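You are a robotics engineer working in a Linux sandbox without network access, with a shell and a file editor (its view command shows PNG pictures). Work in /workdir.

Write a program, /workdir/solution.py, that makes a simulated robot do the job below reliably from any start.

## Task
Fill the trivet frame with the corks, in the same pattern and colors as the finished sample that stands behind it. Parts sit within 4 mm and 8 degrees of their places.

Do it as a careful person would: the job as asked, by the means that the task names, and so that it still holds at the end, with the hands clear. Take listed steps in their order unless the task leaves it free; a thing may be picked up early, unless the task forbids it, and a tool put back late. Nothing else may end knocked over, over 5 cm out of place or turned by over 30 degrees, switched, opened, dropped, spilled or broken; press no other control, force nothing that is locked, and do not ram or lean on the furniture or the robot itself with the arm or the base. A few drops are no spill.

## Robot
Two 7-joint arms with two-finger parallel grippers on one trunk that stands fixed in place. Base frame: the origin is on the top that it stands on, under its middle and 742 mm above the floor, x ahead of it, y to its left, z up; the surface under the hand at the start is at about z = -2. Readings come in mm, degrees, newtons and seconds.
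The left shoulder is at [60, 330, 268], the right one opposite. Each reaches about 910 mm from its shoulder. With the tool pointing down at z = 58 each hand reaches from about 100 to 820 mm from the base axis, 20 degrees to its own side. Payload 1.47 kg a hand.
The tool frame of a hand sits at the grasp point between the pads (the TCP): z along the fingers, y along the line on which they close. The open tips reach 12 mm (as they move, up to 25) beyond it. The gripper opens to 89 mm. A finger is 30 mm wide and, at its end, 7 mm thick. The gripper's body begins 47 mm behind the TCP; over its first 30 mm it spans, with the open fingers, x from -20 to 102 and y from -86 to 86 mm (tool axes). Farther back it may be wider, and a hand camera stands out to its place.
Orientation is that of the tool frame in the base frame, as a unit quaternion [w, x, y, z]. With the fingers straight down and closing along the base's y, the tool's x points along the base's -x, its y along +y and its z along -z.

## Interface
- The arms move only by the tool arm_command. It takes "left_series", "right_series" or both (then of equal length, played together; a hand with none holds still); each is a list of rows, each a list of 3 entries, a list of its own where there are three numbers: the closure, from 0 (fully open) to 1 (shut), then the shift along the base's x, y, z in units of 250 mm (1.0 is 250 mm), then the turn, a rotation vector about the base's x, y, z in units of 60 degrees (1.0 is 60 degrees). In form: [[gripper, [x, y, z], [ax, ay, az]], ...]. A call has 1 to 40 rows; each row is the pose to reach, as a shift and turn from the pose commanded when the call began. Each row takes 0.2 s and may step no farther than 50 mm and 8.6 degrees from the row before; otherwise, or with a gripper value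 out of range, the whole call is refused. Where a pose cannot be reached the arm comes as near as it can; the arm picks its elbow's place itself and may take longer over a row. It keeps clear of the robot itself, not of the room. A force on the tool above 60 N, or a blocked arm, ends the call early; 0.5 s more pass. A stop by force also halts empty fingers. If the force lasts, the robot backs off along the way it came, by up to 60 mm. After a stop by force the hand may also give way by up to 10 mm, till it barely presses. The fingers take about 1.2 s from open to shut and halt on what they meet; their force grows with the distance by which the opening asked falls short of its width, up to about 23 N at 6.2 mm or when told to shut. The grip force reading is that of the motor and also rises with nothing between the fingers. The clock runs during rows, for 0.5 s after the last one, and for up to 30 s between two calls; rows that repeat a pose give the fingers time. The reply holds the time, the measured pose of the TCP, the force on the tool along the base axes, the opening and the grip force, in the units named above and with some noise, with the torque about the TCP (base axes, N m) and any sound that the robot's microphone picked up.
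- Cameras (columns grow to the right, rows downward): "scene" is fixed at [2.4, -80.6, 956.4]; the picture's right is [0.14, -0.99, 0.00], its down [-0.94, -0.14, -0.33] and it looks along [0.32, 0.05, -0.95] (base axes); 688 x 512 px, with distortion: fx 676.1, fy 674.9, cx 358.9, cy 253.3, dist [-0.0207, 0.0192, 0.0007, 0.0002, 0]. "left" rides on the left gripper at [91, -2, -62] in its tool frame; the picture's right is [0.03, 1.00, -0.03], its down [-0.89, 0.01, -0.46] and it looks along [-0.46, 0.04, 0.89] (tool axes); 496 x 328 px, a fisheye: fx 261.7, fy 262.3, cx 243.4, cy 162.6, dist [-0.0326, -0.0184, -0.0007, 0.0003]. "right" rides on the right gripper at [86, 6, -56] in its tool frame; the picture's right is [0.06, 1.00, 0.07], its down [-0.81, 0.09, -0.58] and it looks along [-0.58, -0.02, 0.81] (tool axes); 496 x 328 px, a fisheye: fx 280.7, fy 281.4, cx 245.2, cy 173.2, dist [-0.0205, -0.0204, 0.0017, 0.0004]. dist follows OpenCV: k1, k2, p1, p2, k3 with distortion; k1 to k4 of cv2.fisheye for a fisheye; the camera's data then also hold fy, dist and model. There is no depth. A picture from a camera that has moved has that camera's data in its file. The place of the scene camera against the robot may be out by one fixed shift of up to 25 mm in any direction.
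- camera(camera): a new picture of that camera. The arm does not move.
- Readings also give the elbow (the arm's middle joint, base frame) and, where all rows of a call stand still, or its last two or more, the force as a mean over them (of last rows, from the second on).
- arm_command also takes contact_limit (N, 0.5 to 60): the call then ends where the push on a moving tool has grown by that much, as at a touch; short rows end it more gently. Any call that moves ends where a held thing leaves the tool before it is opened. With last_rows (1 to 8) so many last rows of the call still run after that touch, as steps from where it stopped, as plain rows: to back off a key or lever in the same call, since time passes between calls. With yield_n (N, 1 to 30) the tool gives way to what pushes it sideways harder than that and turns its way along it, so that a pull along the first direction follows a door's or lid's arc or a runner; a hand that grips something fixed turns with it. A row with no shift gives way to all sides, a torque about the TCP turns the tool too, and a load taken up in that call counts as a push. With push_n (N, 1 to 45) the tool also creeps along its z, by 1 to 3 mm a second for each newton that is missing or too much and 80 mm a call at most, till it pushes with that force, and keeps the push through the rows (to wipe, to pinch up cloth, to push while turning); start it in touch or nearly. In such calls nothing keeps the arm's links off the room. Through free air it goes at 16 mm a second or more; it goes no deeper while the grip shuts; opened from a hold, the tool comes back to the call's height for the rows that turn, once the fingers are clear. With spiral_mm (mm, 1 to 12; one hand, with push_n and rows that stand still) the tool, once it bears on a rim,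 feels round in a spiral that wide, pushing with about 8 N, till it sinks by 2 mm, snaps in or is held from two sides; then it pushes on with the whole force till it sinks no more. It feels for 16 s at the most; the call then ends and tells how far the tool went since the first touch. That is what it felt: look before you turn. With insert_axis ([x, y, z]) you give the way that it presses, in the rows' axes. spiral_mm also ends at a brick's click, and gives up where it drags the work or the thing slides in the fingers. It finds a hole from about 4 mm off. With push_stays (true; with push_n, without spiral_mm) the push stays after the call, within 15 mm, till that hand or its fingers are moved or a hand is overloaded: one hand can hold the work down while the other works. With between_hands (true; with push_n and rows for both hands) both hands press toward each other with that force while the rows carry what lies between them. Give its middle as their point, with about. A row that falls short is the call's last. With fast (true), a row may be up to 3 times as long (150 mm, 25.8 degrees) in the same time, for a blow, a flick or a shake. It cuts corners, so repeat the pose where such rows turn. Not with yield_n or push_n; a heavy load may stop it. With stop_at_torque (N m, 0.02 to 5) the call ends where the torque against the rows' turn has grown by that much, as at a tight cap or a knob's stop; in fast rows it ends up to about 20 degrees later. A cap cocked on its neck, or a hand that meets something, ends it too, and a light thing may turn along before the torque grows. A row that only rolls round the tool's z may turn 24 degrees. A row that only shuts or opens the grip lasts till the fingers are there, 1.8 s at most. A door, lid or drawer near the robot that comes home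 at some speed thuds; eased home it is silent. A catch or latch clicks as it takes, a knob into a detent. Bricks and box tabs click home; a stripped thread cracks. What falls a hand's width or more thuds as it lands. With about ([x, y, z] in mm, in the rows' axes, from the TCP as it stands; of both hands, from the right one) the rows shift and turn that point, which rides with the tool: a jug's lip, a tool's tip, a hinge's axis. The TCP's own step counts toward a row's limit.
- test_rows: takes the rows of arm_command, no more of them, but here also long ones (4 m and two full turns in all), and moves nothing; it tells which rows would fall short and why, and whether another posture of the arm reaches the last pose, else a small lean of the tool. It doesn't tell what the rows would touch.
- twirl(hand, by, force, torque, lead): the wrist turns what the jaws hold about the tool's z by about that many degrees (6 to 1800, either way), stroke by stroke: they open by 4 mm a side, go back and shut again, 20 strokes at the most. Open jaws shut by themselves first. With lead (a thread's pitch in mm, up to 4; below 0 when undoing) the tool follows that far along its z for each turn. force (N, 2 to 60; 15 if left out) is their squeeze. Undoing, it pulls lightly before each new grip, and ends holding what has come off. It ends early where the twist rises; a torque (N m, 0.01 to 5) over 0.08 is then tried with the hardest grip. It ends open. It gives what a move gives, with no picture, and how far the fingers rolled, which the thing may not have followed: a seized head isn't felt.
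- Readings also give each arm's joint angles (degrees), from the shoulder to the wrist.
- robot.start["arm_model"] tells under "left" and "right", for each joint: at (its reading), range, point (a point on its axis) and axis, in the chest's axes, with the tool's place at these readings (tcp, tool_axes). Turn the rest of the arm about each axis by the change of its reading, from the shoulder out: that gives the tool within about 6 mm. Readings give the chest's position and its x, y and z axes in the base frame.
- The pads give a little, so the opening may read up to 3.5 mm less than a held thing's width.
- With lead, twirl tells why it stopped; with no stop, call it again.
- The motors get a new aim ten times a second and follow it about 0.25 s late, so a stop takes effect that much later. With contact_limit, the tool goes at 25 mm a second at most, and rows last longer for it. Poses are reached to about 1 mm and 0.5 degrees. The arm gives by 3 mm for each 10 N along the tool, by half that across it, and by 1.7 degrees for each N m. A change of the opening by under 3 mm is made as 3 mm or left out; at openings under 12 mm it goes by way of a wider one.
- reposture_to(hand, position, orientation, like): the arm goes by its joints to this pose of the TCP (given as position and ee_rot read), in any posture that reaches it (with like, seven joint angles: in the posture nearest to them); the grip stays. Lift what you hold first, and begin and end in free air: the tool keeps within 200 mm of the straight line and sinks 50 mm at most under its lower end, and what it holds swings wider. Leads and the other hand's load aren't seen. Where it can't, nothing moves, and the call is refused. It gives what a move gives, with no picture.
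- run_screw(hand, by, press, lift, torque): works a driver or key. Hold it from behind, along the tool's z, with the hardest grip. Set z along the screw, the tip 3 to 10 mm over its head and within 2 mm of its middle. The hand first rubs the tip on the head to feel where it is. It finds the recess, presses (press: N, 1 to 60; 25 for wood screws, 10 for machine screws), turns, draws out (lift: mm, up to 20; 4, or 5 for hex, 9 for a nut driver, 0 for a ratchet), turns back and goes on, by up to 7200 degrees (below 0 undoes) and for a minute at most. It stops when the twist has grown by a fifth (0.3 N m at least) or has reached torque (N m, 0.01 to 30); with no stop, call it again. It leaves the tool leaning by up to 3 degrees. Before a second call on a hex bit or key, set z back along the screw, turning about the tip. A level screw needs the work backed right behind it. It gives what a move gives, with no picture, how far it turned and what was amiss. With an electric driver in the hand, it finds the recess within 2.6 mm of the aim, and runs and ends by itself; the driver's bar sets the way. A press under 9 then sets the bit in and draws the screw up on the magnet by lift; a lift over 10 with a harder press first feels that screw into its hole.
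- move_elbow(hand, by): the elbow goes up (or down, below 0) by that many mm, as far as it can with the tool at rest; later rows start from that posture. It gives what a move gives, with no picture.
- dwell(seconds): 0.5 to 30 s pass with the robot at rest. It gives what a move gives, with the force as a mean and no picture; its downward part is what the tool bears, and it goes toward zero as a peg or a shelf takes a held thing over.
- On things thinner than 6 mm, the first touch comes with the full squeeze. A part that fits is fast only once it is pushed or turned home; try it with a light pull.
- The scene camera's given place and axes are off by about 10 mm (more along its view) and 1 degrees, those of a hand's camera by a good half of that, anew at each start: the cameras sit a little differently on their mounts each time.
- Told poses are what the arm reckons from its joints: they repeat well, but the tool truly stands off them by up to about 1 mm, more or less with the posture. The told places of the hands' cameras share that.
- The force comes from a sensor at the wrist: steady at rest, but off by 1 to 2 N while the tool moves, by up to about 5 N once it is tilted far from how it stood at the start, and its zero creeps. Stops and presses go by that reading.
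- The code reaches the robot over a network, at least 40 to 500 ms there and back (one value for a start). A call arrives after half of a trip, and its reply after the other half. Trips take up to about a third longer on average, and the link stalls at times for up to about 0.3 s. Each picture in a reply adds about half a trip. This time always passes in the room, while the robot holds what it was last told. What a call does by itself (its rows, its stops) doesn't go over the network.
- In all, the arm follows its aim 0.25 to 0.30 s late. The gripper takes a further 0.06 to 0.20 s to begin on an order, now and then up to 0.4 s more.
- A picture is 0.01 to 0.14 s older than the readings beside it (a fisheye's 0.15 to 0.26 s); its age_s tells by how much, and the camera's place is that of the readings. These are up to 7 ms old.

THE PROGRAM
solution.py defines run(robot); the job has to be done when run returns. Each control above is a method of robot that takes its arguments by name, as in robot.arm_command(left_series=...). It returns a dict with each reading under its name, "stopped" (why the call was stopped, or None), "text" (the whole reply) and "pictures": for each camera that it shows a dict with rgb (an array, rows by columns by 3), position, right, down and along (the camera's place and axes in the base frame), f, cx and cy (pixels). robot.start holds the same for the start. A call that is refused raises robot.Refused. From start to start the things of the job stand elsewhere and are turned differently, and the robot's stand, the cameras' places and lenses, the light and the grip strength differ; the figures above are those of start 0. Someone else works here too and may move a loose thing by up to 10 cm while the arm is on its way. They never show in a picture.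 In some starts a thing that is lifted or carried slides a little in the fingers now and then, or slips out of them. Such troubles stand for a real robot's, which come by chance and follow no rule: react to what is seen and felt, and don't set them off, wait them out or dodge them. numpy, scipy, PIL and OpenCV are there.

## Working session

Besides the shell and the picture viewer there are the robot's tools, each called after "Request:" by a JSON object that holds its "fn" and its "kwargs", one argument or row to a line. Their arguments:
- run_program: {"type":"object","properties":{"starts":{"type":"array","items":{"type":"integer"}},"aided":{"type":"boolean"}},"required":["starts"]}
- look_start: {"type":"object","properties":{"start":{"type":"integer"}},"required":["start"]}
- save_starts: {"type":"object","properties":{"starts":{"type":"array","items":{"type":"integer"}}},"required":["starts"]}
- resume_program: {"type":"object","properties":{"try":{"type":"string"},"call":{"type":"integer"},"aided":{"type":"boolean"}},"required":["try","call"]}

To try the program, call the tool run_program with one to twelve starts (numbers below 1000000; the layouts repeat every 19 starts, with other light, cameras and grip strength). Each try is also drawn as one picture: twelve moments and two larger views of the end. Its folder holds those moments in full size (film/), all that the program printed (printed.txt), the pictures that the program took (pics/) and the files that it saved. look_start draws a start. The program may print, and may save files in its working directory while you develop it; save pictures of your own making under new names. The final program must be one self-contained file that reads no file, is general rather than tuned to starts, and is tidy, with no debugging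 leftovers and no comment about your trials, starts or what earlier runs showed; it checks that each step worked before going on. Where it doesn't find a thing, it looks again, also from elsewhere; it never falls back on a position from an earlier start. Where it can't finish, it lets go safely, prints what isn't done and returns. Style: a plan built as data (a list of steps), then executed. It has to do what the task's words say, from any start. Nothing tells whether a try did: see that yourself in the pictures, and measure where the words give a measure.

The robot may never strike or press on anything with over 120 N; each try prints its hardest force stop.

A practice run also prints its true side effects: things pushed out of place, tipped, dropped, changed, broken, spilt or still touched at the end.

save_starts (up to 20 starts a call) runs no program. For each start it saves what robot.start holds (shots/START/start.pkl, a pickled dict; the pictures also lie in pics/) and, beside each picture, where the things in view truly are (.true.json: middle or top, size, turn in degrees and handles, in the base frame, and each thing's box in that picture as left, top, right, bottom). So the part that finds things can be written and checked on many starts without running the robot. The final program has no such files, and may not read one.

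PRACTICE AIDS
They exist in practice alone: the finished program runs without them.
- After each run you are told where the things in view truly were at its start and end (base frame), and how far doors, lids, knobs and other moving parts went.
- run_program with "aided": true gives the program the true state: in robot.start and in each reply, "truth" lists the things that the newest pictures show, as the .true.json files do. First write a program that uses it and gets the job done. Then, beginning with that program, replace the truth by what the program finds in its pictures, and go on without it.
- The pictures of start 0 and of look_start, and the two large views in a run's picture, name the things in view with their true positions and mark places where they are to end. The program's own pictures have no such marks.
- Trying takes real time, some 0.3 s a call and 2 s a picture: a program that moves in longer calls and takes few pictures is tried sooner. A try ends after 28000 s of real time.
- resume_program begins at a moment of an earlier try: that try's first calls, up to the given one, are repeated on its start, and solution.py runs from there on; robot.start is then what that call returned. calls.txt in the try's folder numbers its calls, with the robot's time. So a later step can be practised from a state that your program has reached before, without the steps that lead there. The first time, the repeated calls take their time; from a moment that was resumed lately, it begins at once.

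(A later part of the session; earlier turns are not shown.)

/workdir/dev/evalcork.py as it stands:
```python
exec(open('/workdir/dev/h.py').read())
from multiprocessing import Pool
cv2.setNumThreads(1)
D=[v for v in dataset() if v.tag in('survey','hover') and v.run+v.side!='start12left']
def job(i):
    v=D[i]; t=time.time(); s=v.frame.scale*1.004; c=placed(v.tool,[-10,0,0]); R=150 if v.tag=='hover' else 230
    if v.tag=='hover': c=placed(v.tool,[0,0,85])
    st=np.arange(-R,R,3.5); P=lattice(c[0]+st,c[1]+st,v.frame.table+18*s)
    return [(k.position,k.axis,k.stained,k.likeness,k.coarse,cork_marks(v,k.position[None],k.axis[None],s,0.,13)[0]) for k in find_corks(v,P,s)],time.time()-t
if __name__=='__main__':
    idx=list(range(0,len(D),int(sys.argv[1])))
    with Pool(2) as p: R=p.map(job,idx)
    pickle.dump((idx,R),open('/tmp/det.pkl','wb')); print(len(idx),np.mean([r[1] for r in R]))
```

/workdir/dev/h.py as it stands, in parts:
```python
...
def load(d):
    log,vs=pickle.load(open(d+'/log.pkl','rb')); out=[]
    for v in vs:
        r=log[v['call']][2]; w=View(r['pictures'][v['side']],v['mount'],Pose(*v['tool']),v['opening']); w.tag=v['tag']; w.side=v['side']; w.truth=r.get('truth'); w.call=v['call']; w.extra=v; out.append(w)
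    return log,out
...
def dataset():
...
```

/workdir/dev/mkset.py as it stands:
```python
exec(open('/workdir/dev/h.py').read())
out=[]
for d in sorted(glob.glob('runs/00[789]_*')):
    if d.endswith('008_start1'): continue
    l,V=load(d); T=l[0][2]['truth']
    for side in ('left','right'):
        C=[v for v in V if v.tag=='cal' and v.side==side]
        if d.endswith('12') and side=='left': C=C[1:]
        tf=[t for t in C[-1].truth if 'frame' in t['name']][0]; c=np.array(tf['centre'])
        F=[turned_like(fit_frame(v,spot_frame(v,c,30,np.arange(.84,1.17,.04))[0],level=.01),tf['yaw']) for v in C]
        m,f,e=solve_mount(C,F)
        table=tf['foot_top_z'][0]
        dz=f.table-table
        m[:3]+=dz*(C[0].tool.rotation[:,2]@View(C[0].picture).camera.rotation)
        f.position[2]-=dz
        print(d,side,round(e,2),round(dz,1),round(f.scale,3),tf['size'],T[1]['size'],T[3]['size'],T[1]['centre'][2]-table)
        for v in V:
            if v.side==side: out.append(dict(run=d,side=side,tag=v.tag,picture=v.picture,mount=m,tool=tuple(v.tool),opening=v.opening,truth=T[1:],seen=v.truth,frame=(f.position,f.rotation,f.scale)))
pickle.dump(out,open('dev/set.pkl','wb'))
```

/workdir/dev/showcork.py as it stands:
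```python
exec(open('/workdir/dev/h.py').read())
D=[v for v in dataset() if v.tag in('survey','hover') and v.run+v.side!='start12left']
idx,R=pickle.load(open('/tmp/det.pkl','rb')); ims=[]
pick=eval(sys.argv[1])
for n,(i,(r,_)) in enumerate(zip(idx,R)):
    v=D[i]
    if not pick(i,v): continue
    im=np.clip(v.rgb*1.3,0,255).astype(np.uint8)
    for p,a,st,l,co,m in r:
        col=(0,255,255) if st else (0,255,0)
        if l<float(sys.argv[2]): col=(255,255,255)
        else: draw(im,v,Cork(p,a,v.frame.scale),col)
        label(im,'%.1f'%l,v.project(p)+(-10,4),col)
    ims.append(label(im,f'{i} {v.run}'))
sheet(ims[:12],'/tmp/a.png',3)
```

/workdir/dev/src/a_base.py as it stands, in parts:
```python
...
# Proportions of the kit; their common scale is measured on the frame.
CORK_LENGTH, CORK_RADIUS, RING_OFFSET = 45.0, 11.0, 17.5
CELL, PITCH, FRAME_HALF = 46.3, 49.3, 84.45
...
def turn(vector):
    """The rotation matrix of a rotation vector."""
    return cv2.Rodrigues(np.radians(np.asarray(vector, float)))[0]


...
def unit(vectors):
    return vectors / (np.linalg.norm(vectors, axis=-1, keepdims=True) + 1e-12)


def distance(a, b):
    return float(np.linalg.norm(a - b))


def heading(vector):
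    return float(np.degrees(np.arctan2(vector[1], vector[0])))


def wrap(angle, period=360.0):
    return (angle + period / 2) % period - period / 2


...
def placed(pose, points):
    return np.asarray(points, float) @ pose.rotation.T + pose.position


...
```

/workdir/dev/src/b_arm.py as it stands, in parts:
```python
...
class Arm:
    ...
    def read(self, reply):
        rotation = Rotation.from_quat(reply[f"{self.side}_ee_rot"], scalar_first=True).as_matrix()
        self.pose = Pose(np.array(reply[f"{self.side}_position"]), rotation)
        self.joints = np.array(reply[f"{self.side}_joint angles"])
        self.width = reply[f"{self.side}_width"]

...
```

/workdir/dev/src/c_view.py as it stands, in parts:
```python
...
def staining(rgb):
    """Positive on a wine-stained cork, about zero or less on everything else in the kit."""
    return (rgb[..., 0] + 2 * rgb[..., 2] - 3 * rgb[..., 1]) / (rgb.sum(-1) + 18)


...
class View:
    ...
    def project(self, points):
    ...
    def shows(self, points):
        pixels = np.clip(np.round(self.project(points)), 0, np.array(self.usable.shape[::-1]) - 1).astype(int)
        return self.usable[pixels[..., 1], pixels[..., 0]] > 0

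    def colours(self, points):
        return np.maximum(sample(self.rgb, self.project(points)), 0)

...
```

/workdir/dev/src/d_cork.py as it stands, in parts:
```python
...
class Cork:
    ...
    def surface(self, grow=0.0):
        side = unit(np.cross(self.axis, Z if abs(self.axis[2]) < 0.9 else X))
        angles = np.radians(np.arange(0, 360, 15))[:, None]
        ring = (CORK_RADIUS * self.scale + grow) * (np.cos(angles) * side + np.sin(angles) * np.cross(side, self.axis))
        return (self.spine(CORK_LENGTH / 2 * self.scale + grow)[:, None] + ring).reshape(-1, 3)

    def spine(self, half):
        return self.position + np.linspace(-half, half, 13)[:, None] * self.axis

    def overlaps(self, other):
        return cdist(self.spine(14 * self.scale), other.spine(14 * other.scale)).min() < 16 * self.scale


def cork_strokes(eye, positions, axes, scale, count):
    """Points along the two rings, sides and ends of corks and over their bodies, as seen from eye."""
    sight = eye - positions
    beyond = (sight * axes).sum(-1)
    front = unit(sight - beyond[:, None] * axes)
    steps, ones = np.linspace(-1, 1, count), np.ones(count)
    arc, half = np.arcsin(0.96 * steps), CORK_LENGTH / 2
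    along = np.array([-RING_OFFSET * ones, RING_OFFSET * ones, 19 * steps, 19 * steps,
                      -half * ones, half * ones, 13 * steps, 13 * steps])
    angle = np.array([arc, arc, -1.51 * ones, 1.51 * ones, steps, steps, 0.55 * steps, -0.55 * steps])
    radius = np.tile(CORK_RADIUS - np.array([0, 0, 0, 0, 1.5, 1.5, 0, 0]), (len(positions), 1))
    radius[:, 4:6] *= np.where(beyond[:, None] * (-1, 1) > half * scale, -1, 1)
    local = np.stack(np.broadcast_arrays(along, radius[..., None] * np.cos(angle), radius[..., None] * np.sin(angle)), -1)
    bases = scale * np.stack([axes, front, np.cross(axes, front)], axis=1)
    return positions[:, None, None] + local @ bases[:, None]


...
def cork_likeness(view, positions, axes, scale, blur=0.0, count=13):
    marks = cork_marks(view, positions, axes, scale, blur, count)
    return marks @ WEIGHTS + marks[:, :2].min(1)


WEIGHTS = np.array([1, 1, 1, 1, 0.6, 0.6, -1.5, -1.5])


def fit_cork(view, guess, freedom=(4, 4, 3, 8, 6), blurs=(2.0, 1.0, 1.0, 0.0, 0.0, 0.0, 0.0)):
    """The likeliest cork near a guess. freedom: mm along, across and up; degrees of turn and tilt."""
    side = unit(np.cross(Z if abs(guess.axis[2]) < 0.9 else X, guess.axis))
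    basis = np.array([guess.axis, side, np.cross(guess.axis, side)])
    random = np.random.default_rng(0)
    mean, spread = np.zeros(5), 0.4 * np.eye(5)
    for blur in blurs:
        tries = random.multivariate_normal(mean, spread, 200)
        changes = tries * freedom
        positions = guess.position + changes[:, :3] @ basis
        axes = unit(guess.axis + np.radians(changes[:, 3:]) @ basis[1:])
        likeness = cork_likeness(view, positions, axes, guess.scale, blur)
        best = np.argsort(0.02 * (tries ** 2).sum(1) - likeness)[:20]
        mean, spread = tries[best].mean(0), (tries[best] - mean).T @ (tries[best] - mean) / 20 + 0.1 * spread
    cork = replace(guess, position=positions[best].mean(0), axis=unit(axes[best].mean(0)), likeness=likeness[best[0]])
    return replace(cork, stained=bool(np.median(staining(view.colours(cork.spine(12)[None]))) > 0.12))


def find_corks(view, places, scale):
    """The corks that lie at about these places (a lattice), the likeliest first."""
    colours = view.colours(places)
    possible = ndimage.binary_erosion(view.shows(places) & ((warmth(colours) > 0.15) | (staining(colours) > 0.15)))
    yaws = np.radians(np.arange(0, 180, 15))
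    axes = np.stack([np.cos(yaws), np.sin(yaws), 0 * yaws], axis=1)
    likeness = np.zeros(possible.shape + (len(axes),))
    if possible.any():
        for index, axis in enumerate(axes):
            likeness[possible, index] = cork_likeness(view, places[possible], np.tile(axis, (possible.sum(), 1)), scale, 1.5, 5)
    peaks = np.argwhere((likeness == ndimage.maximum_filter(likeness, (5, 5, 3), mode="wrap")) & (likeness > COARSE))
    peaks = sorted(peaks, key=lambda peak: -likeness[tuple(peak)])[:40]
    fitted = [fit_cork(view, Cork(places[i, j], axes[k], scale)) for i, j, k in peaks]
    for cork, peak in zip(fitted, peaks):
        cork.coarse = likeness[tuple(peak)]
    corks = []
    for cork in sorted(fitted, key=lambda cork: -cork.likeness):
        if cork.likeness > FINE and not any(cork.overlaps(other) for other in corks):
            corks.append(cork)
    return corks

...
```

View /tmp/a.png

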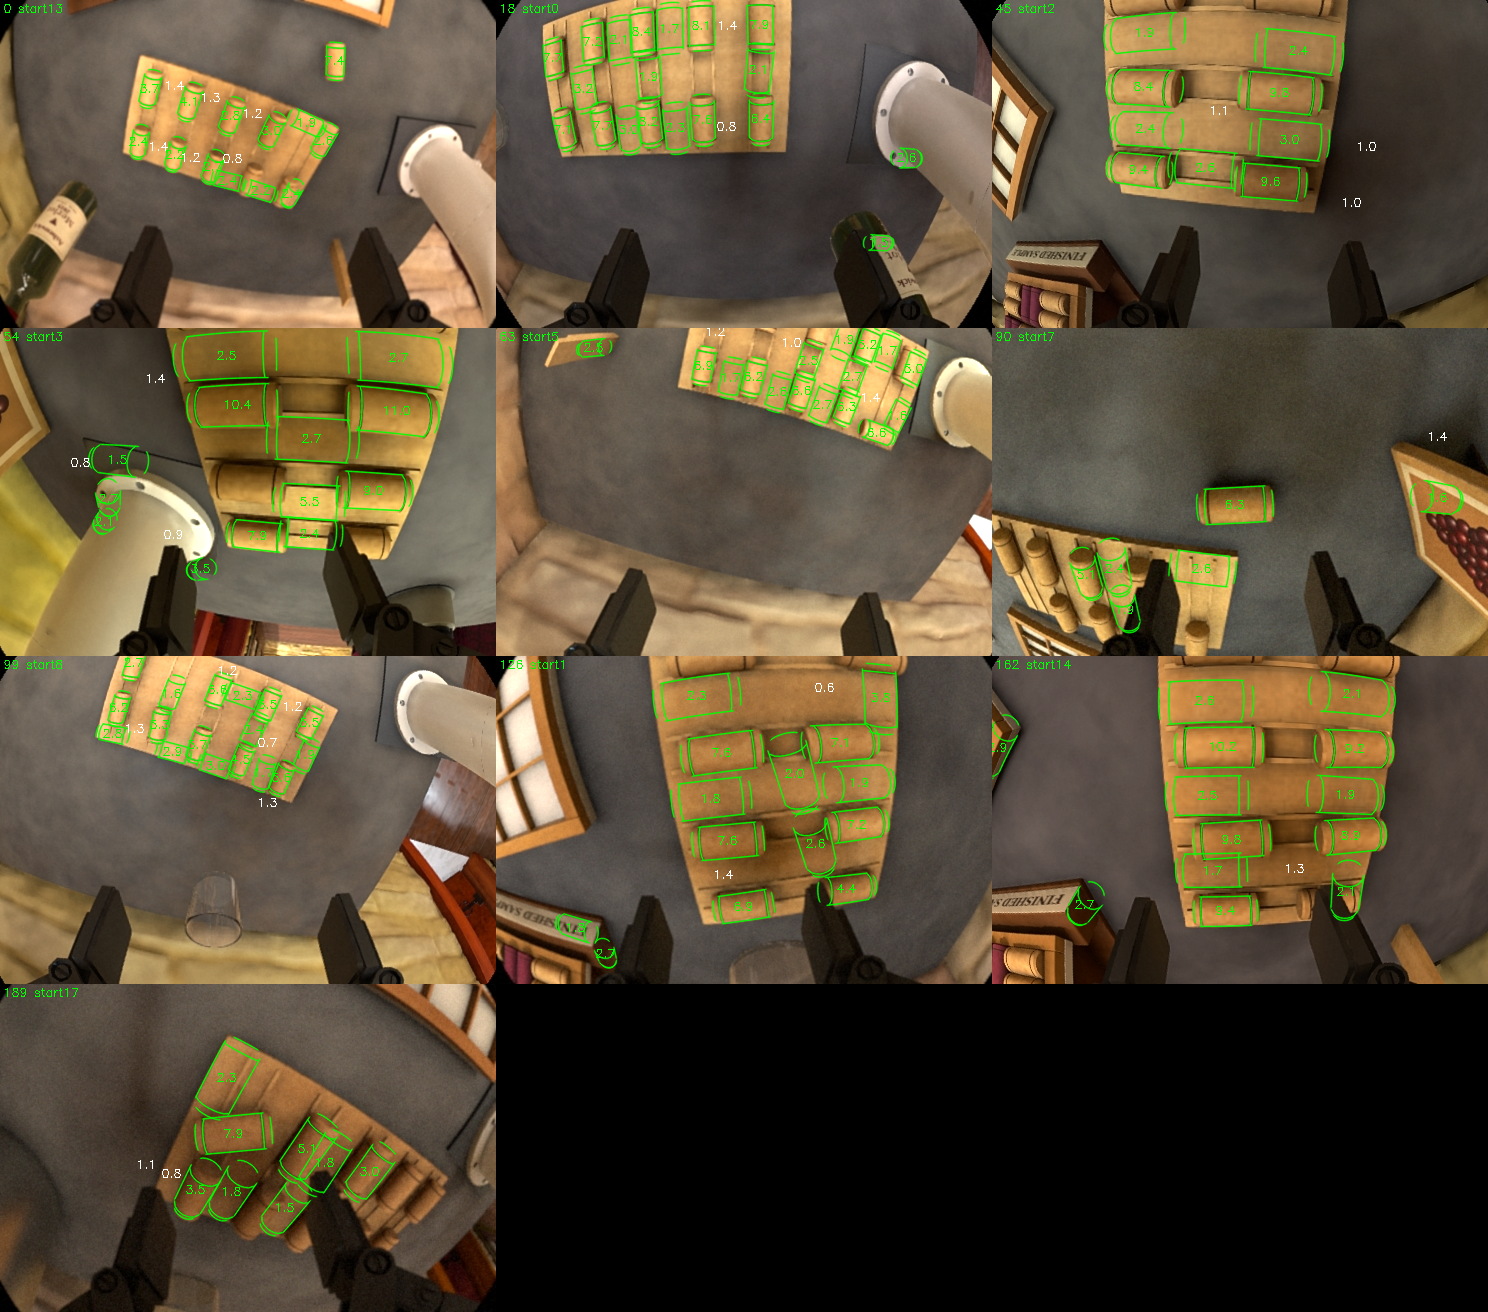

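```bash
cd /workdir && cat > /tmp/t.py <<'E'
exec(open('/workdir/dev/h.py').read())
from scipy.optimize import minimize
D=[v for v in dataset() if v.tag=='hover' and v.run+v.side!='start12left']
G=np.array([17.5,11,22.5,1.5])
def cork_strokes(eye, positions, axes, scale, count):
    sight = eye - positions
    beyond = (sight * axes).sum(-1)
    front = unit(sight - beyond[:, None] * axes)
    steps, ones = np.linspace(-1, 1, count), np.ones(count)
    arc, half = np.arcsin(0.96 * steps), G[2]
    along = np.array([-G[0] * ones, G[0] * ones, 19 * steps, 19 * steps,-half * ones, half * ones, 13 * steps, 13 * steps])
    angle = np.array([arc, arc, -1.51 * ones, 1.51 * ones, steps, steps, 0.55 * steps, -0.55 * steps])
    radius = np.tile(G[1] - np.array([0, 0, 0, 0, G[3],G[3], 0, 0]), (len(positions), 1))
    radius[:, 4:6] *= np.where(beyond[:, None] * (-1, 1) > half * scale, -1, 1)
    local = np.stack(np.broadcast_arrays(along, radius[..., None] * np.cos(angle), radius[..., None] * np.sin(angle)), -1)
    bases = scale * np.stack([axes, front, np.cross(axes, front)], axis=1)
    return positions[:, None, None] + local @ bases[:, None]
out=[]
for v in D:
    c=placed(v.tool,[0,0,85]); t=min(v.truth,key=lambda t:distance(np.array(t['centre']),c))
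    if 'stained' not in t['name']: continue
    G[:]=[17.5,11,22.5,1.5]; s=v.frame.scale*1.004
    k=fit_cork(v,Cork(np.array(t['centre']),turn(t['yaw']*Z)[:,0],s)); ray=unit(k.position-v.camera.position)
    p0=k.position+ray*(t['centre'][2]-k.position[2])/ray[2]
    def f(x):
        G[:3]=x[4:7]; return -cork_likeness(v,(p0+[x[0],x[1],0])[None],unit(k.axis+.04*(x[2]*np.cross(Z,k.axis)+x[3]*Z))[None],s,0.,25)[0]
    x0=np.r_[0,0,0,0,G[:3]]
    r=minimize(f,x0,method='Nelder-Mead',options=dict(initial_simplex=np.vstack([x0,x0+.5*np.eye(7)]),xatol=.02,fatol=.002))
    out.append(np.r_[r.x[4:],k.position-t['centre'],k.likeness,-r.fun])
out=np.array(out); print(np.median(out,0),out.std(0),sep='\n')
E
export OMP_NUM_THREADS=1 OPENBLAS_NUM_THREADS=1; time python /tmp/t.py
```

```text
[16.73 10.92 22.22 -1.91  0.17 -4.51  8.46  9.23]
[0.12 0.24 0.15 2.59 1.41 0.63 0.77 1.05]
real	0m7.877s
user	0m7.127s
sys	0m0.712s
```

```bash
cd /workdir && sed -i 's/45.0, 11.0, 17.5/45.0, 11.0, 16.7/' dev/src/a_base.py && sed -i 's|np.arcsin(0.96 \* steps), CORK_LENGTH / 2|np.arcsin(0.96 * steps), CORK_LENGTH / 2 - 0.3|' dev/src/d_cork.py && cat > /tmp/t.py <<'E'
exec(open('/workdir/dev/h.py').read())
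from scipy.optimize import minimize
D=[v for v in dataset() if v.tag=='hover' and v.run+v.side!='start12left']
rng=np.random.default_rng(1)
for name,kw in [('def',{}),('long',dict(blurs=(2.,1.,1.,0.,0.,0.,0.,0.,0.,0.,0.,0.)))]:
  for kind in ('stained','plain'):
    out=[]
    for v in D:
        c=placed(v.tool,[0,0,85]); t=min(v.truth,key=lambda t:distance(np.array(t['centre']),c))
        if kind not in t['name']: continue
        s=v.frame.scale*1.004
        k=fit_cork(v,Cork(np.array(t['centre'])+rng.uniform(-2,2,3),turn((t['yaw']+rng.uniform(-7,7))*Z)[:,0],s),**kw)
        def f(x): return -cork_likeness(v,(k.position+x[:3])[None],unit(k.axis+.04*(x[3]*np.cross(Z,k.axis)+x[4]*Z))[None],s,0.,13)[0]
        r=minimize(f,np.zeros(5),method='Nelder-Mead',options=dict(initial_simplex=np.vstack([np.zeros(5),.5*np.eye(5)]),xatol=.02,fatol=.002))
        out.append(np.r_[(k.position-t['centre'])@v.tool.rotation,wrap(heading(k.axis)-t['yaw'],180),(k.position+r.x[:3]-t['centre'])@v.tool.rotation,k.likeness,-r.fun-k.likeness,np.median(staining(v.colours(k.spine(12)[None])))])
    out=np.array(out); print(name,kind,np.median(out,0),out.std(0),out.min(0),out.max(0),sep='\n')
E
export OMP_NUM_THREADS=1 OPENBLAS_NUM_THREADS=1; time python /tmp/t.py
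```

```text
def
stained
[ 0.25 -0.12 -0.1  -0.17  0.27 -0.12 -0.18  9.22  0.02  0.35]
[0.56 0.47 0.47 1.08 0.56 0.47 0.51 0.95 0.01 0.04]
[-1.42 -1.05 -1.87 -2.33 -1.39 -1.04 -2.19  6.11 -0.    0.25]
[ 1.43  0.94  0.93  2.19  1.48  0.96  0.82 10.82  0.06  0.43]
def
plain
[ 0.08 -0.1  -0.34 -0.21  0.09 -0.11 -0.34  9.1   0.02 -0.15]
[0.67 0.6  0.51 0.86 0.69 0.6  0.52 1.26 0.01 0.04]
[-1.01 -1.55 -1.96 -2.02 -1.02 -1.53 -2.01  6.61  0.01 -0.29]
[ 2.11  1.38  0.63  2.2   2.19  1.39  0.52 12.53  0.06 -0.09]
long
stained
[ 0.26 -0.14 -0.13 -0.16  0.27 -0.12 -0.17  9.26  0.    0.35]
[0.58 0.47 0.57 1.18 0.57 0.47 0.56 0.95 0.   0.04]
[-1.34 -1.02 -2.55 -2.69 -1.27 -1.05 -2.5   6.16 -0.01  0.25]
[ 1.67  0.93  0.94  2.03  1.66  0.96  0.94 10.88  0.01  0.43]
long
plain
[ 0.15 -0.13 -0.33 -0.27  0.12 -0.12 -0.39  9.14 -0.   -0.15]
[0.69 0.6  0.53 0.93 0.69 0.6  0.54 1.26 0.   0.04]
[-1.02 -1.51 -2.05 -2.43 -1.06 -1.52 -2.05  6.63 -0.01 -0.29]
[ 2.16  1.3   0.61  2.25  2.17  1.32  0.59 12.54  0.01 -0.09]
real	0m20.207s
user	0m19.463s
sys	0m0.707s
```

```bash
cd /workdir
sed -i 's/> 0.12))/> 0.08))/' dev/src/d_cork.py; export OMP_NUM_THREADS=1 OPENBLAS_NUM_THREADS=1; sed -i 's/if cork.likeness > FINE and not any(cork.overlaps(other) for other in corks):/if cork.likeness > FINE and (globals().get("ALL") or not any(cork.overlaps(other) for other in corks)):/' dev/src/d_cork.py; sed -i 's/^def job/ALL=len(sys.argv)>2\ndef job/' dev/evalcork.py; time python dev/evalcork.py 1 all
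cat > dev/learn.py <<'E'
exec(open('/workdir/dev/h.py').read())
from scipy.optimize import minimize
D=[v for v in dataset() if v.tag in('survey','hover') and v.run+v.side!='start12left']
idx,R=pickle.load(open('/tmp/det.pkl','rb'))
TR={}
for i,(r,_) in zip(idx,R):
    v=D[i]; T=TR.setdefault(v.run,[])
    for t in v.truth:
        k=Cork(np.array(t['centre']),turn(t['yaw']*Z)[:,0],1.,'stained' in t['name'])
        if not any(distance(k.position,o.position)<5 for o in T): T.append(k)
for l,run,p,a,st in sorted([(l,D[i].run,p,a,st) for i,(r,_) in zip(idx,R) for p,a,st,l,co,m in r],key=lambda x:-x[0]):
    k=Cork(p,a,.95,st)
    if l>6 and not any(k.overlaps(o) for o in TR[run]): TR[run].append(k)
print({k:len(v) for k,v in TR.items()}); pickle.dump({r:[(k.position,k.axis,k.stained) for k in T] for r,T in TR.items()},open('dev/corks.pkl','wb'))
Xs=[];Ys=[];I=[]; rec=[]
for i,(r,_) in zip(idx,R):
    v=D[i]; T=TR[v.run]; best={}
    for p,a,st,l,co,m in r:
        o=min(T,key=lambda o:distance(o.position,p)); d=distance(o.position,p); an=abs(wrap(heading(a)-heading(o.axis),180))
        if d<5 and an<10: y=1; best[o]=max(best.get(o,0),l)
        elif d>9 or an>25: y=0
        else: continue
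        Xs.append(np.r_[m,l,co]);Ys.append(y);I.append((i,v.run,p,st))
    for o in T:
        ray=v.camera.position-o.position
        if v.shows(o.surface()).all(): rec.append((np.linalg.norm(ray),abs(unit(ray)@o.axis),o.stained,best.get(o,0)))
Xs=np.array(Xs);Ys=np.array(Ys); rec=np.array(rec)
for st in (0,1):
  for lo,hi in [(0,200),(200,260),(260,400)]:
    for a,b in [(0,.4),(.4,.7),(.7,1)]:
        m=(rec[:,2]==st)&(rec[:,0]>lo)&(rec[:,0]<hi)&(rec[:,1]>a)&(rec[:,1]<b)
        if m.any(): print(st,lo,a,m.sum(),np.percentile(rec[m,3],[2,10,50]))
print('false',np.sort(Xs[Ys==0,8])[::-1][[0,1,2,5,10,20,50,100]],'coarse true',np.percentile(Xs[(Ys==1)&(Xs[:,8]>5),9],[0,1,10,50]))
for j in np.argsort(-Xs[:,8]*(Ys==0))[:8]: print(I[j],Xs[j])
F=np.c_[Xs[:,:2].sum(1),Xs[:,:2].min(1),Xs[:,2:4].sum(1),Xs[:,2:4].min(1),Xs[:,4:6].sum(1),Xs[:,4:6].min(1),Xs[:,6:8].sum(1),np.ones(len(Xs))]
w=minimize(lambda w:np.logaddexp(0,-(2*Ys-1)*(F@w)).sum(),np.zeros(8)).x; print(w)
for s in (Xs[:,8],F@w): print([np.mean(s[Ys==1]>np.sort(s[Ys==0])[::-1][k]).round(3) for k in (0,3,10,30)])
E
python dev/learn.py
```

```text
214 0.9843590939156363
{'start13': 17, 'start16': 16, 'start4': 17, 'start0': 18, 'start10': 18, 'start2': 17, 'start3': 18, 'start5': 17, 'start6': 17, 'start7': 17, 'start8': 18, 'start9': 17, 'start1': 18, 'start11': 18, 'start12': 16, 'start14': 19, 'start15': 17, 'start17': 17, 'start18': 18}
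0 0 0 141 [4.38 7.51 9.18]
0 0 0.4 69 [0.   0.   8.68]
0 200 0 165 [0.   0.   7.31]
0 200 0.4 33 [0.   3.13 6.24]
0 200 0.7 1 [0. 0. 0.]
0 260 0 185 [0.   0.   4.96]
0 260 0.4 60 [0.   0.   3.17]
0 260 0.7 6 [0. 0. 0.]
1 0 0 143 [6.13 7.39 9.25]
1 0 0.4 75 [6.9  7.54 9.44]
1 200 0 156 [4.97 6.22 8.33]
1 200 0.4 40 [0.   4.08 8.19]
1 200 0.7 3 [4.69 5.16 7.5 ]
1 260 0 165 [0.   5.1  7.12]
1 260 0.4 45 [0.   2.03 6.84]
1 260 0.7 2 [0.08 0.42 2.1 ]
false [8.49 7.48 6.36 5.96 5.5  5.29 4.73 4.36] coarse true [0.32 0.52 1.17 2.2 ]
(79, 'start6', array([314.97, 296.18,   4.06]), False) [2.23 2.1  0.76 1.2  0.52 2.23 0.49 0.54 8.49 2.71]
(109, 'start8', array([366.65, -67.96,  22.88]), True) [1.32 1.41 2.29 1.5  0.2  1.49 0.45 0.47 7.48 0.34]
(92, 'start7', array([484.03, 402.42,  12.99]), False) [1.4  0.73 2.2  1.94 1.28 1.52 0.84 0.79 6.36 0.36]
(30, 'start10', array([491.9 , 390.46,   2.89]), False) [1.78 1.69 0.61 0.76 1.9  1.78 0.94 0.83 6.08 1.41]
(112, 'start9', array([273.84, 496.18,   6.4 ]), False) [1.11 0.81 2.28 1.45 1.4  1.64 0.75 0.8  6.   1.39]
(37, 'start10', array([ 428.38, -102.59,    5.81]), True) [1.16 0.5  1.72 2.44 0.57 1.46 0.48 0.6  5.96 0.46]
(7, 'start16', array([214.5 , 366.94,  11.85]), False) [1.79 1.51 0.5  1.06 0.95 0.9  0.6  0.53 5.79 1.  ]
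(89, 'start7', array([480.99, 403.71,  14.52]), False) [0.81 0.   2.21 2.24 1.66 2.3  0.72 0.61 5.65 2.59]
[  3.4   -1.2    0.51   1.55   2.03  -0.81   0.44 -12.19]
[np.float64(0.35), np.float64(0.785), np.float64(0.852), np.float64(0.89)]
[np.float64(0.282), np.float64(0.692), np.float64(0.811), np.float64(0.926)]
real	1m49.479s
user	3m29.945s
sys	0m0.871s
```

```bash
cd /workdir && cat > dev/miss.py <<'E'
exec(open('/workdir/dev/h.py').read())
D=[v for v in dataset() if v.tag in('survey','hover') and v.run+v.side!='start12left']
idx,R=pickle.load(open('/tmp/det.pkl','rb')); TR=pickle.load(open('dev/corks.pkl','rb'))
n=tot=0; false=[]
for i,(r,_) in zip(idx,R):
    v=D[i]; s=v.frame.scale*1.004; c,Rr=(placed(v.tool,[0,0,85]),140) if v.tag=='hover' else (placed(v.tool,[-10,0,0]),220)
    for p,a,st in TR[v.run]:
        o=Cork(p,a,s)
        if not v.shows(o.surface()).all() or np.abs(p-c)[:2].max()>Rr: continue
        tot+=1
        near=[(l,distance(q,p)) for q,b,_,l,co,m in r if distance(v.project(q),v.project(p))<5 and abs(b@a)>.95]
        if near and max(near)[0]>5: continue
        k=fit_cork(v,o)
        if k.likeness>5.5:
            n+=1
            if n<25: print(i,v.run,v.tag,st,p,round(distance(p,v.camera.position)),round(k.likeness,1),np.array(max(near)) if near else None,'coarse',cork_likeness(v,k.position[None],k.axis[None],s,1.5,5),'least',round(min(x[4] for x in r),2),len(r))
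    false+=[(round(l,1),i) for q,b,_,l,co,m in r if not any(distance(v.project(q),v.project(p))<8 for p,a,st in TR[v.run])]
print(n,tot,[(float(a),b) for a,b in sorted(false)[::-1][:14]])
E
export OMP_NUM_THREADS=1 OPENBLAS_NUM_THREADS=1; python dev/miss.py
```

```text
17 start0 survey False [290. 345.  17.] 256 5.8 [4.66 2.59] coarse [1.16] least 0.37 40
18 start0 survey False [234.43 346.74  11.47] 236 6.6 None coarse [2.15] least 0.39 40
41 start2 survey False [295. 391.  10.] 268 6.1 [4.94 9.37] coarse [1.22] least 0.53 40
43 start2 hover False [283. 315.  10.] 207 7.3 None coarse [1.01] least 0.31 35
55 start3 hover False [257. 273.  17.] 201 5.6 None coarse [2.15] least 0.32 34
55 start3 hover False [205. 259.  17.] 242 6.7 None coarse [1.13] least 0.32 34
68 start5 hover False [280. 286.  15.] 209 5.6 None coarse [2.53] least 0.3 36
88 start7 survey False [282.5  319.09  16.14] 249 6.5 None coarse [2.83] least 0.33 28
92 start7 hover False [479. 256.  16.] 204 8.5 None coarse [2.39] least 0.31 35
100 start8 survey False [240.88 382.12  13.13] 277 6.0 None coarse [2.25] least 0.37 40
138 start11 survey False [326.92 206.45  14.45] 235 6.2 None coarse [1.75] least 0.34 35
159 start14 survey False [287.89 323.17  10.15] 251 7.1 None coarse [1.46] least 0.69 40
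173 start15 survey False [319. 145.  11.] 224 7.9 None coarse [1.58] least 0.35 29
173 start15 survey False [266. 138.  11.] 248 6.5 None coarse [0.86] least 0.35 29
174 start15 survey False [214.76 133.52  12.28] 212 8.0 None coarse [2.53] least 0.42 39
15 1239 [(5.8, 7), (5.6, 58), (5.5, 149), (5.5, 40), (5.4, 205), (5.4, 149), (5.4, 39), (5.3, 204), (5.3, 188), (5.3, 164), (5.3, 56), (5.3, 42), (5.2, 63), (5.2, 49)]
```

```bash
cd /workdir && python dev/showcork.py "lambda i,v:i in (7,58,149,40,205,92,174,88,68,55,188,164)" 4.5
```

```text
(no output)
```

View /tmp/a.png

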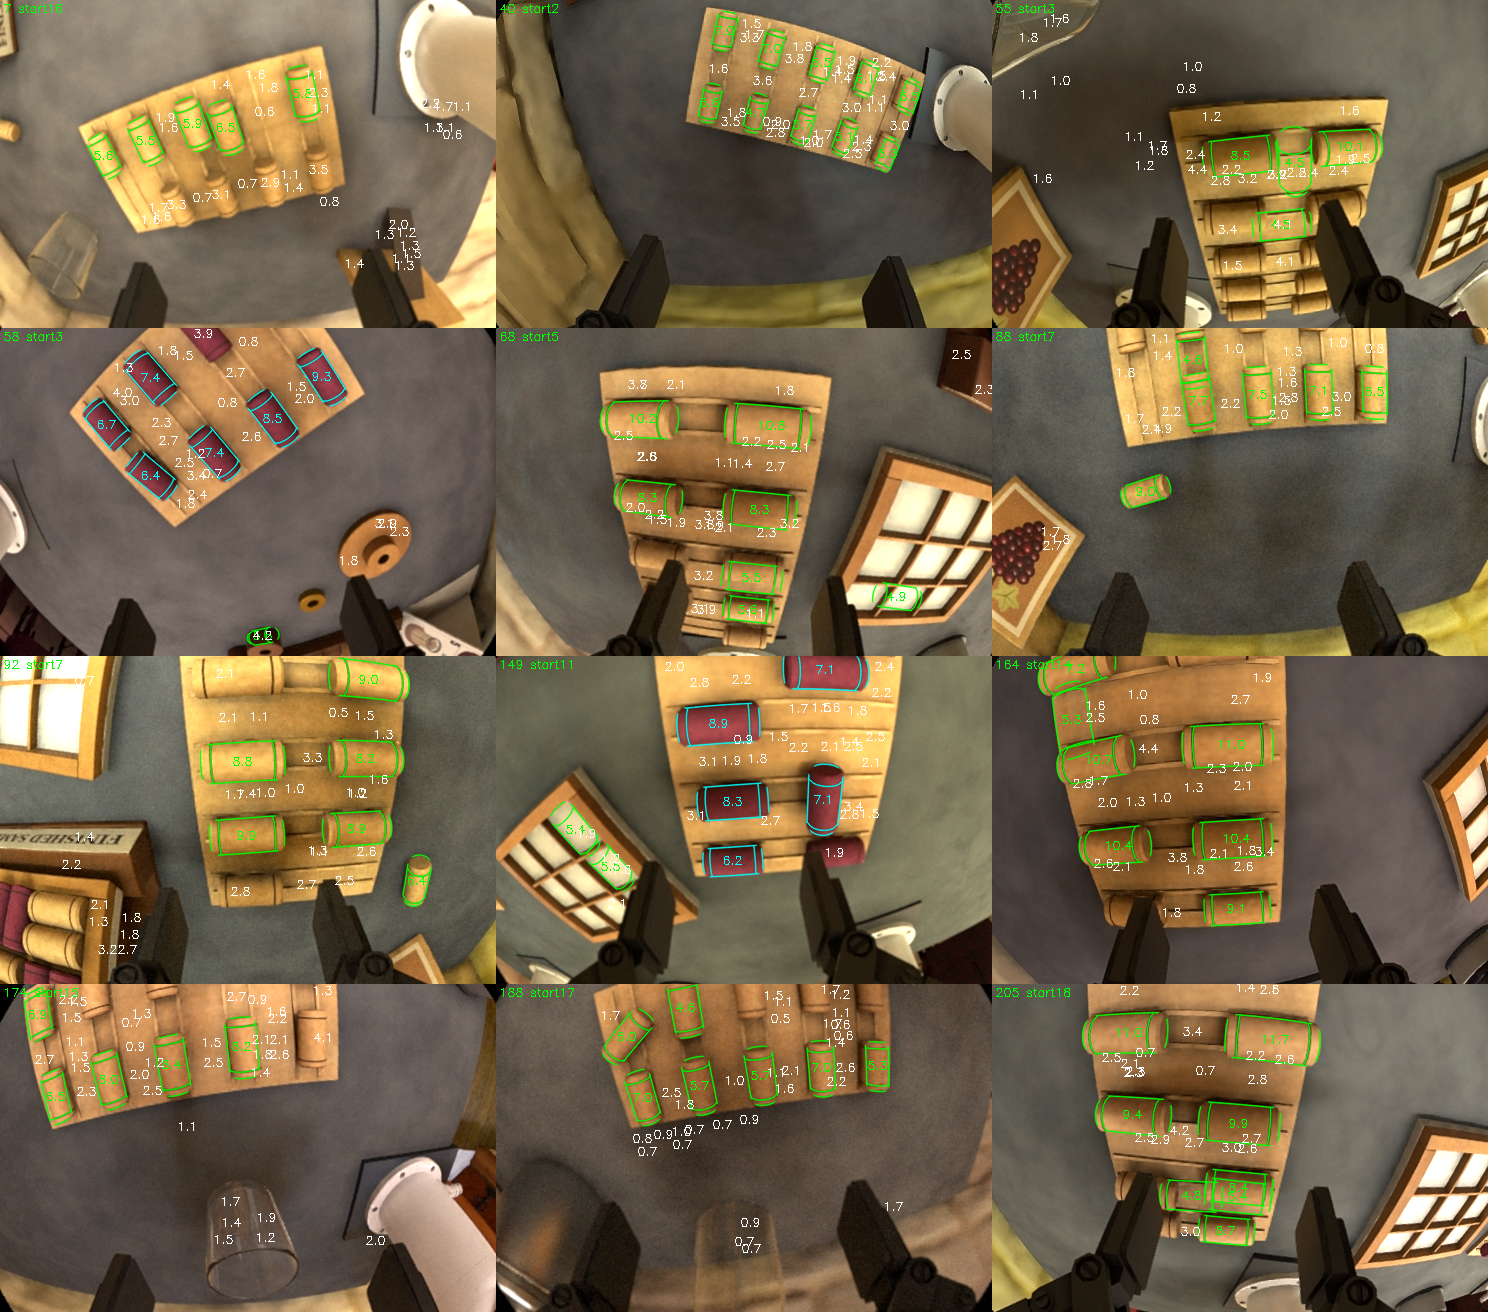

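```bash
cd /workdir && python - <<'E'
p='/workdir/dev/src/d_cork.py'; s=open(p).read()
s=s.replace("return marks @ WEIGHTS + marks[:, :2].min(1)","return marks @ WEIGHTS + 0.7 * marks[:, :2].min(1) + 0.5 * marks[:, 2:4].min(1)")
s=s.replace("[1, 1, 1, 1, 0.6, 0.6, -1.5, -1.5]","[1.3, 1.3, 0.6, 0.6, 0.7, 0.7, -1.3, -1.3]")
s=s.replace("freedom=(4, 4, 3, 8, 6), blurs=(2.0, 1.0, 1.0, 0.0, 0.0, 0.0, 0.0)","freedom=(2.5, 2.5, 8, 8, 6), blurs=(1.0, 1.0, 0.0, 0.0, 0.0, 0.0, 0.0)")
s=s.replace("changes[:, :3] @ basis","changes[:, :3] @ [guess.axis, side, unit(view.camera.position - guess.position)]")
open(p,'w').write(s)
E
export OMP_NUM_THREADS=1 OPENBLAS_NUM_THREADS=1; python dev/evalcork.py 1; sed -i 's/if l>6 and/if l>6.8 and/' dev/learn.py; python dev/learn.py; sed -i 's/\[0\]>5:/[0]>6:/; s/likeness>5.5/likeness>6.5/' dev/miss.py; python dev/miss.py
```

```text
214 0.9730701279417376
{'start13': 17, 'start16': 16, 'start4': 17, 'start0': 18, 'start10': 19, 'start2': 18, 'start3': 17, 'start5': 17, 'start6': 16, 'start7': 17, 'start8': 17, 'start9': 16, 'start1': 18, 'start11': 17, 'start12': 16, 'start14': 19, 'start15': 17, 'start17': 16, 'start18': 18}
0 0 0 140 [0.   5.25 9.79]
0 0 0.4 69 [0.   0.   9.17]
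0 200 0 165 [0.   0.   7.91]
0 200 0.4 31 [0.   0.   6.65]
0 200 0.7 1 [0. 0. 0.]
0 260 0 177 [0.   0.   5.43]
0 260 0.4 58 [0.   0.   3.56]
0 260 0.7 7 [0. 0. 0.]
1 0 0 143 [4.24 7.65 9.64]
1 0 0.4 75 [7.26 7.87 9.82]
1 200 0 156 [5.48 6.77 8.73]
1 200 0.4 40 [0.   0.   8.48]
1 200 0.7 3 [5.2  5.61 7.67]
1 260 0 162 [0.   4.65 7.42]
1 260 0.4 45 [0.   0.   7.03]
1 260 0.7 2 [0. 0. 0.]
false [10.76 10.61  9.61  9.1   8.04  6.92  5.91  4.67] coarse true [0.48 0.86 1.3  2.33]
(44, 'start2', array([353.67, 390.38,   0.82]), False) [ 2.72  2.52  1.26  0.65  0.47  2.44  0.55  0.51 10.76  2.31]
(44, 'start2', array([295.72, 397.98,   3.08]), False) [ 2.7   2.42  0.48  1.74  0.62  2.38  0.56  0.53 10.61  1.81]
(66, 'start5', array([295.91, 366.26,   6.53]), False) [2.33 2.29 0.4  1.13 0.46 2.45 0.41 0.47 9.61 2.12]
(79, 'start6', array([315.43, 298.06,   1.51]), False) [2.29 2.14 0.79 1.09 0.47 2.25 0.49 0.53 9.34 2.84]
(19, 'start0', array([339.64, 352.22,   8.46]), False) [2.52 2.41 0.69 0.88 0.4  1.6  0.6  0.63 9.2  2.38]
(29, 'start10', array([486.67, 391.64,   3.55]), False) [2.04 1.9  1.46 0.39 1.64 2.27 0.56 0.48 9.1  1.87]
(29, 'start10', array([373.53, 406.91,   1.21]), False) [2.06 1.89 0.85 1.01 1.51 2.18 0.56 0.62 9.03 2.24]
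(79, 'start6', array([369.31, 280.08,   4.27]), False) [2.24 2.04 1.19 0.69 0.3  2.03 0.53 0.43 8.83 2.33]
[  2.3   -0.49   0.99   0.48   0.76   0.39   1.04 -10.52]
[np.float64(0.064), np.float64(0.278), np.float64(0.555), np.float64(0.826)]
[np.float64(0.102), np.float64(0.422), np.float64(0.58), np.float64(0.815)]
20 start0 hover False [390. 349.  17.] 152 10.3 None coarse [3.67] least 0.48 13
21 start0 hover False [343. 265.  17.] 153 10.2 None coarse [2.86] least 0.31 19
26 start0 hover True [ 387. -164.   17.] 135 11.0 None coarse [5.27] least 0.3 15
45 start2 hover False [350. 383.  10.] 152 11.0 None coarse [3.76] least 0.44 14
55 start3 hover False [257. 273.  17.] 201 7.6 None coarse [1.37] least 0.37 19
68 start5 hover False [280. 286.  15.] 209 6.9 None coarse [1.11] least 0.4 17
77 start6 survey False [395. 182.  12.] 256 7.2 [5.17 4.66] coarse [1.83] least 0.39 25
78 start6 hover False [291. 212.  12.] 161 10.4 None coarse [3.89] least 0.37 17
88 start7 survey False [427. 327.  16.] 224 8.6 None coarse [2.69] least 0.3 14
92 start7 hover False [479. 256.  16.] 204 9.0 None coarse [2.31] least 0.3 18
138 start11 survey False [326.79 206.74  14.99] 235 6.6 None coarse [1.83] least 0.37 19
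142 start11 hover False [480. 262.  15.] 146 8.8 None coarse [3.3] least 0.53 13
159 start14 survey False [287.84 323.15   9.9 ] 251 7.9 None coarse [1.63] least 0.38 25
163 start14 hover False [358. 383.  10.] 144 11.2 None coarse [4.3] least 0.34 20
173 start15 survey False [371. 147.  11.] 211 8.8 None coarse [2.54] least 0.31 18
173 start15 survey False [319. 145.  11.] 224 8.3 None coarse [1.62] least 0.31 18
173 start15 survey False [266. 138.  11.] 248 7.1 None coarse [1.1] least 0.31 18
196 start17 hover True [363. -35.  14.] 146 10.8 None coarse [4.99] least 0.44 10
200 start18 survey False [198.98 434.78  12.94] 330 8.1 None coarse [1.31] least 0.33 18
19 1229 [(6.6, 101), (6.5, 192), (6.5, 81), (6.5, 54), (6.3, 99), (6.3, 7), (6.2, 188), (6.2, 113), (6.2, 112), (6.2, 100), (6.2, 82), (6.0, 140), (5.9, 10), (5.5, 88)]
```

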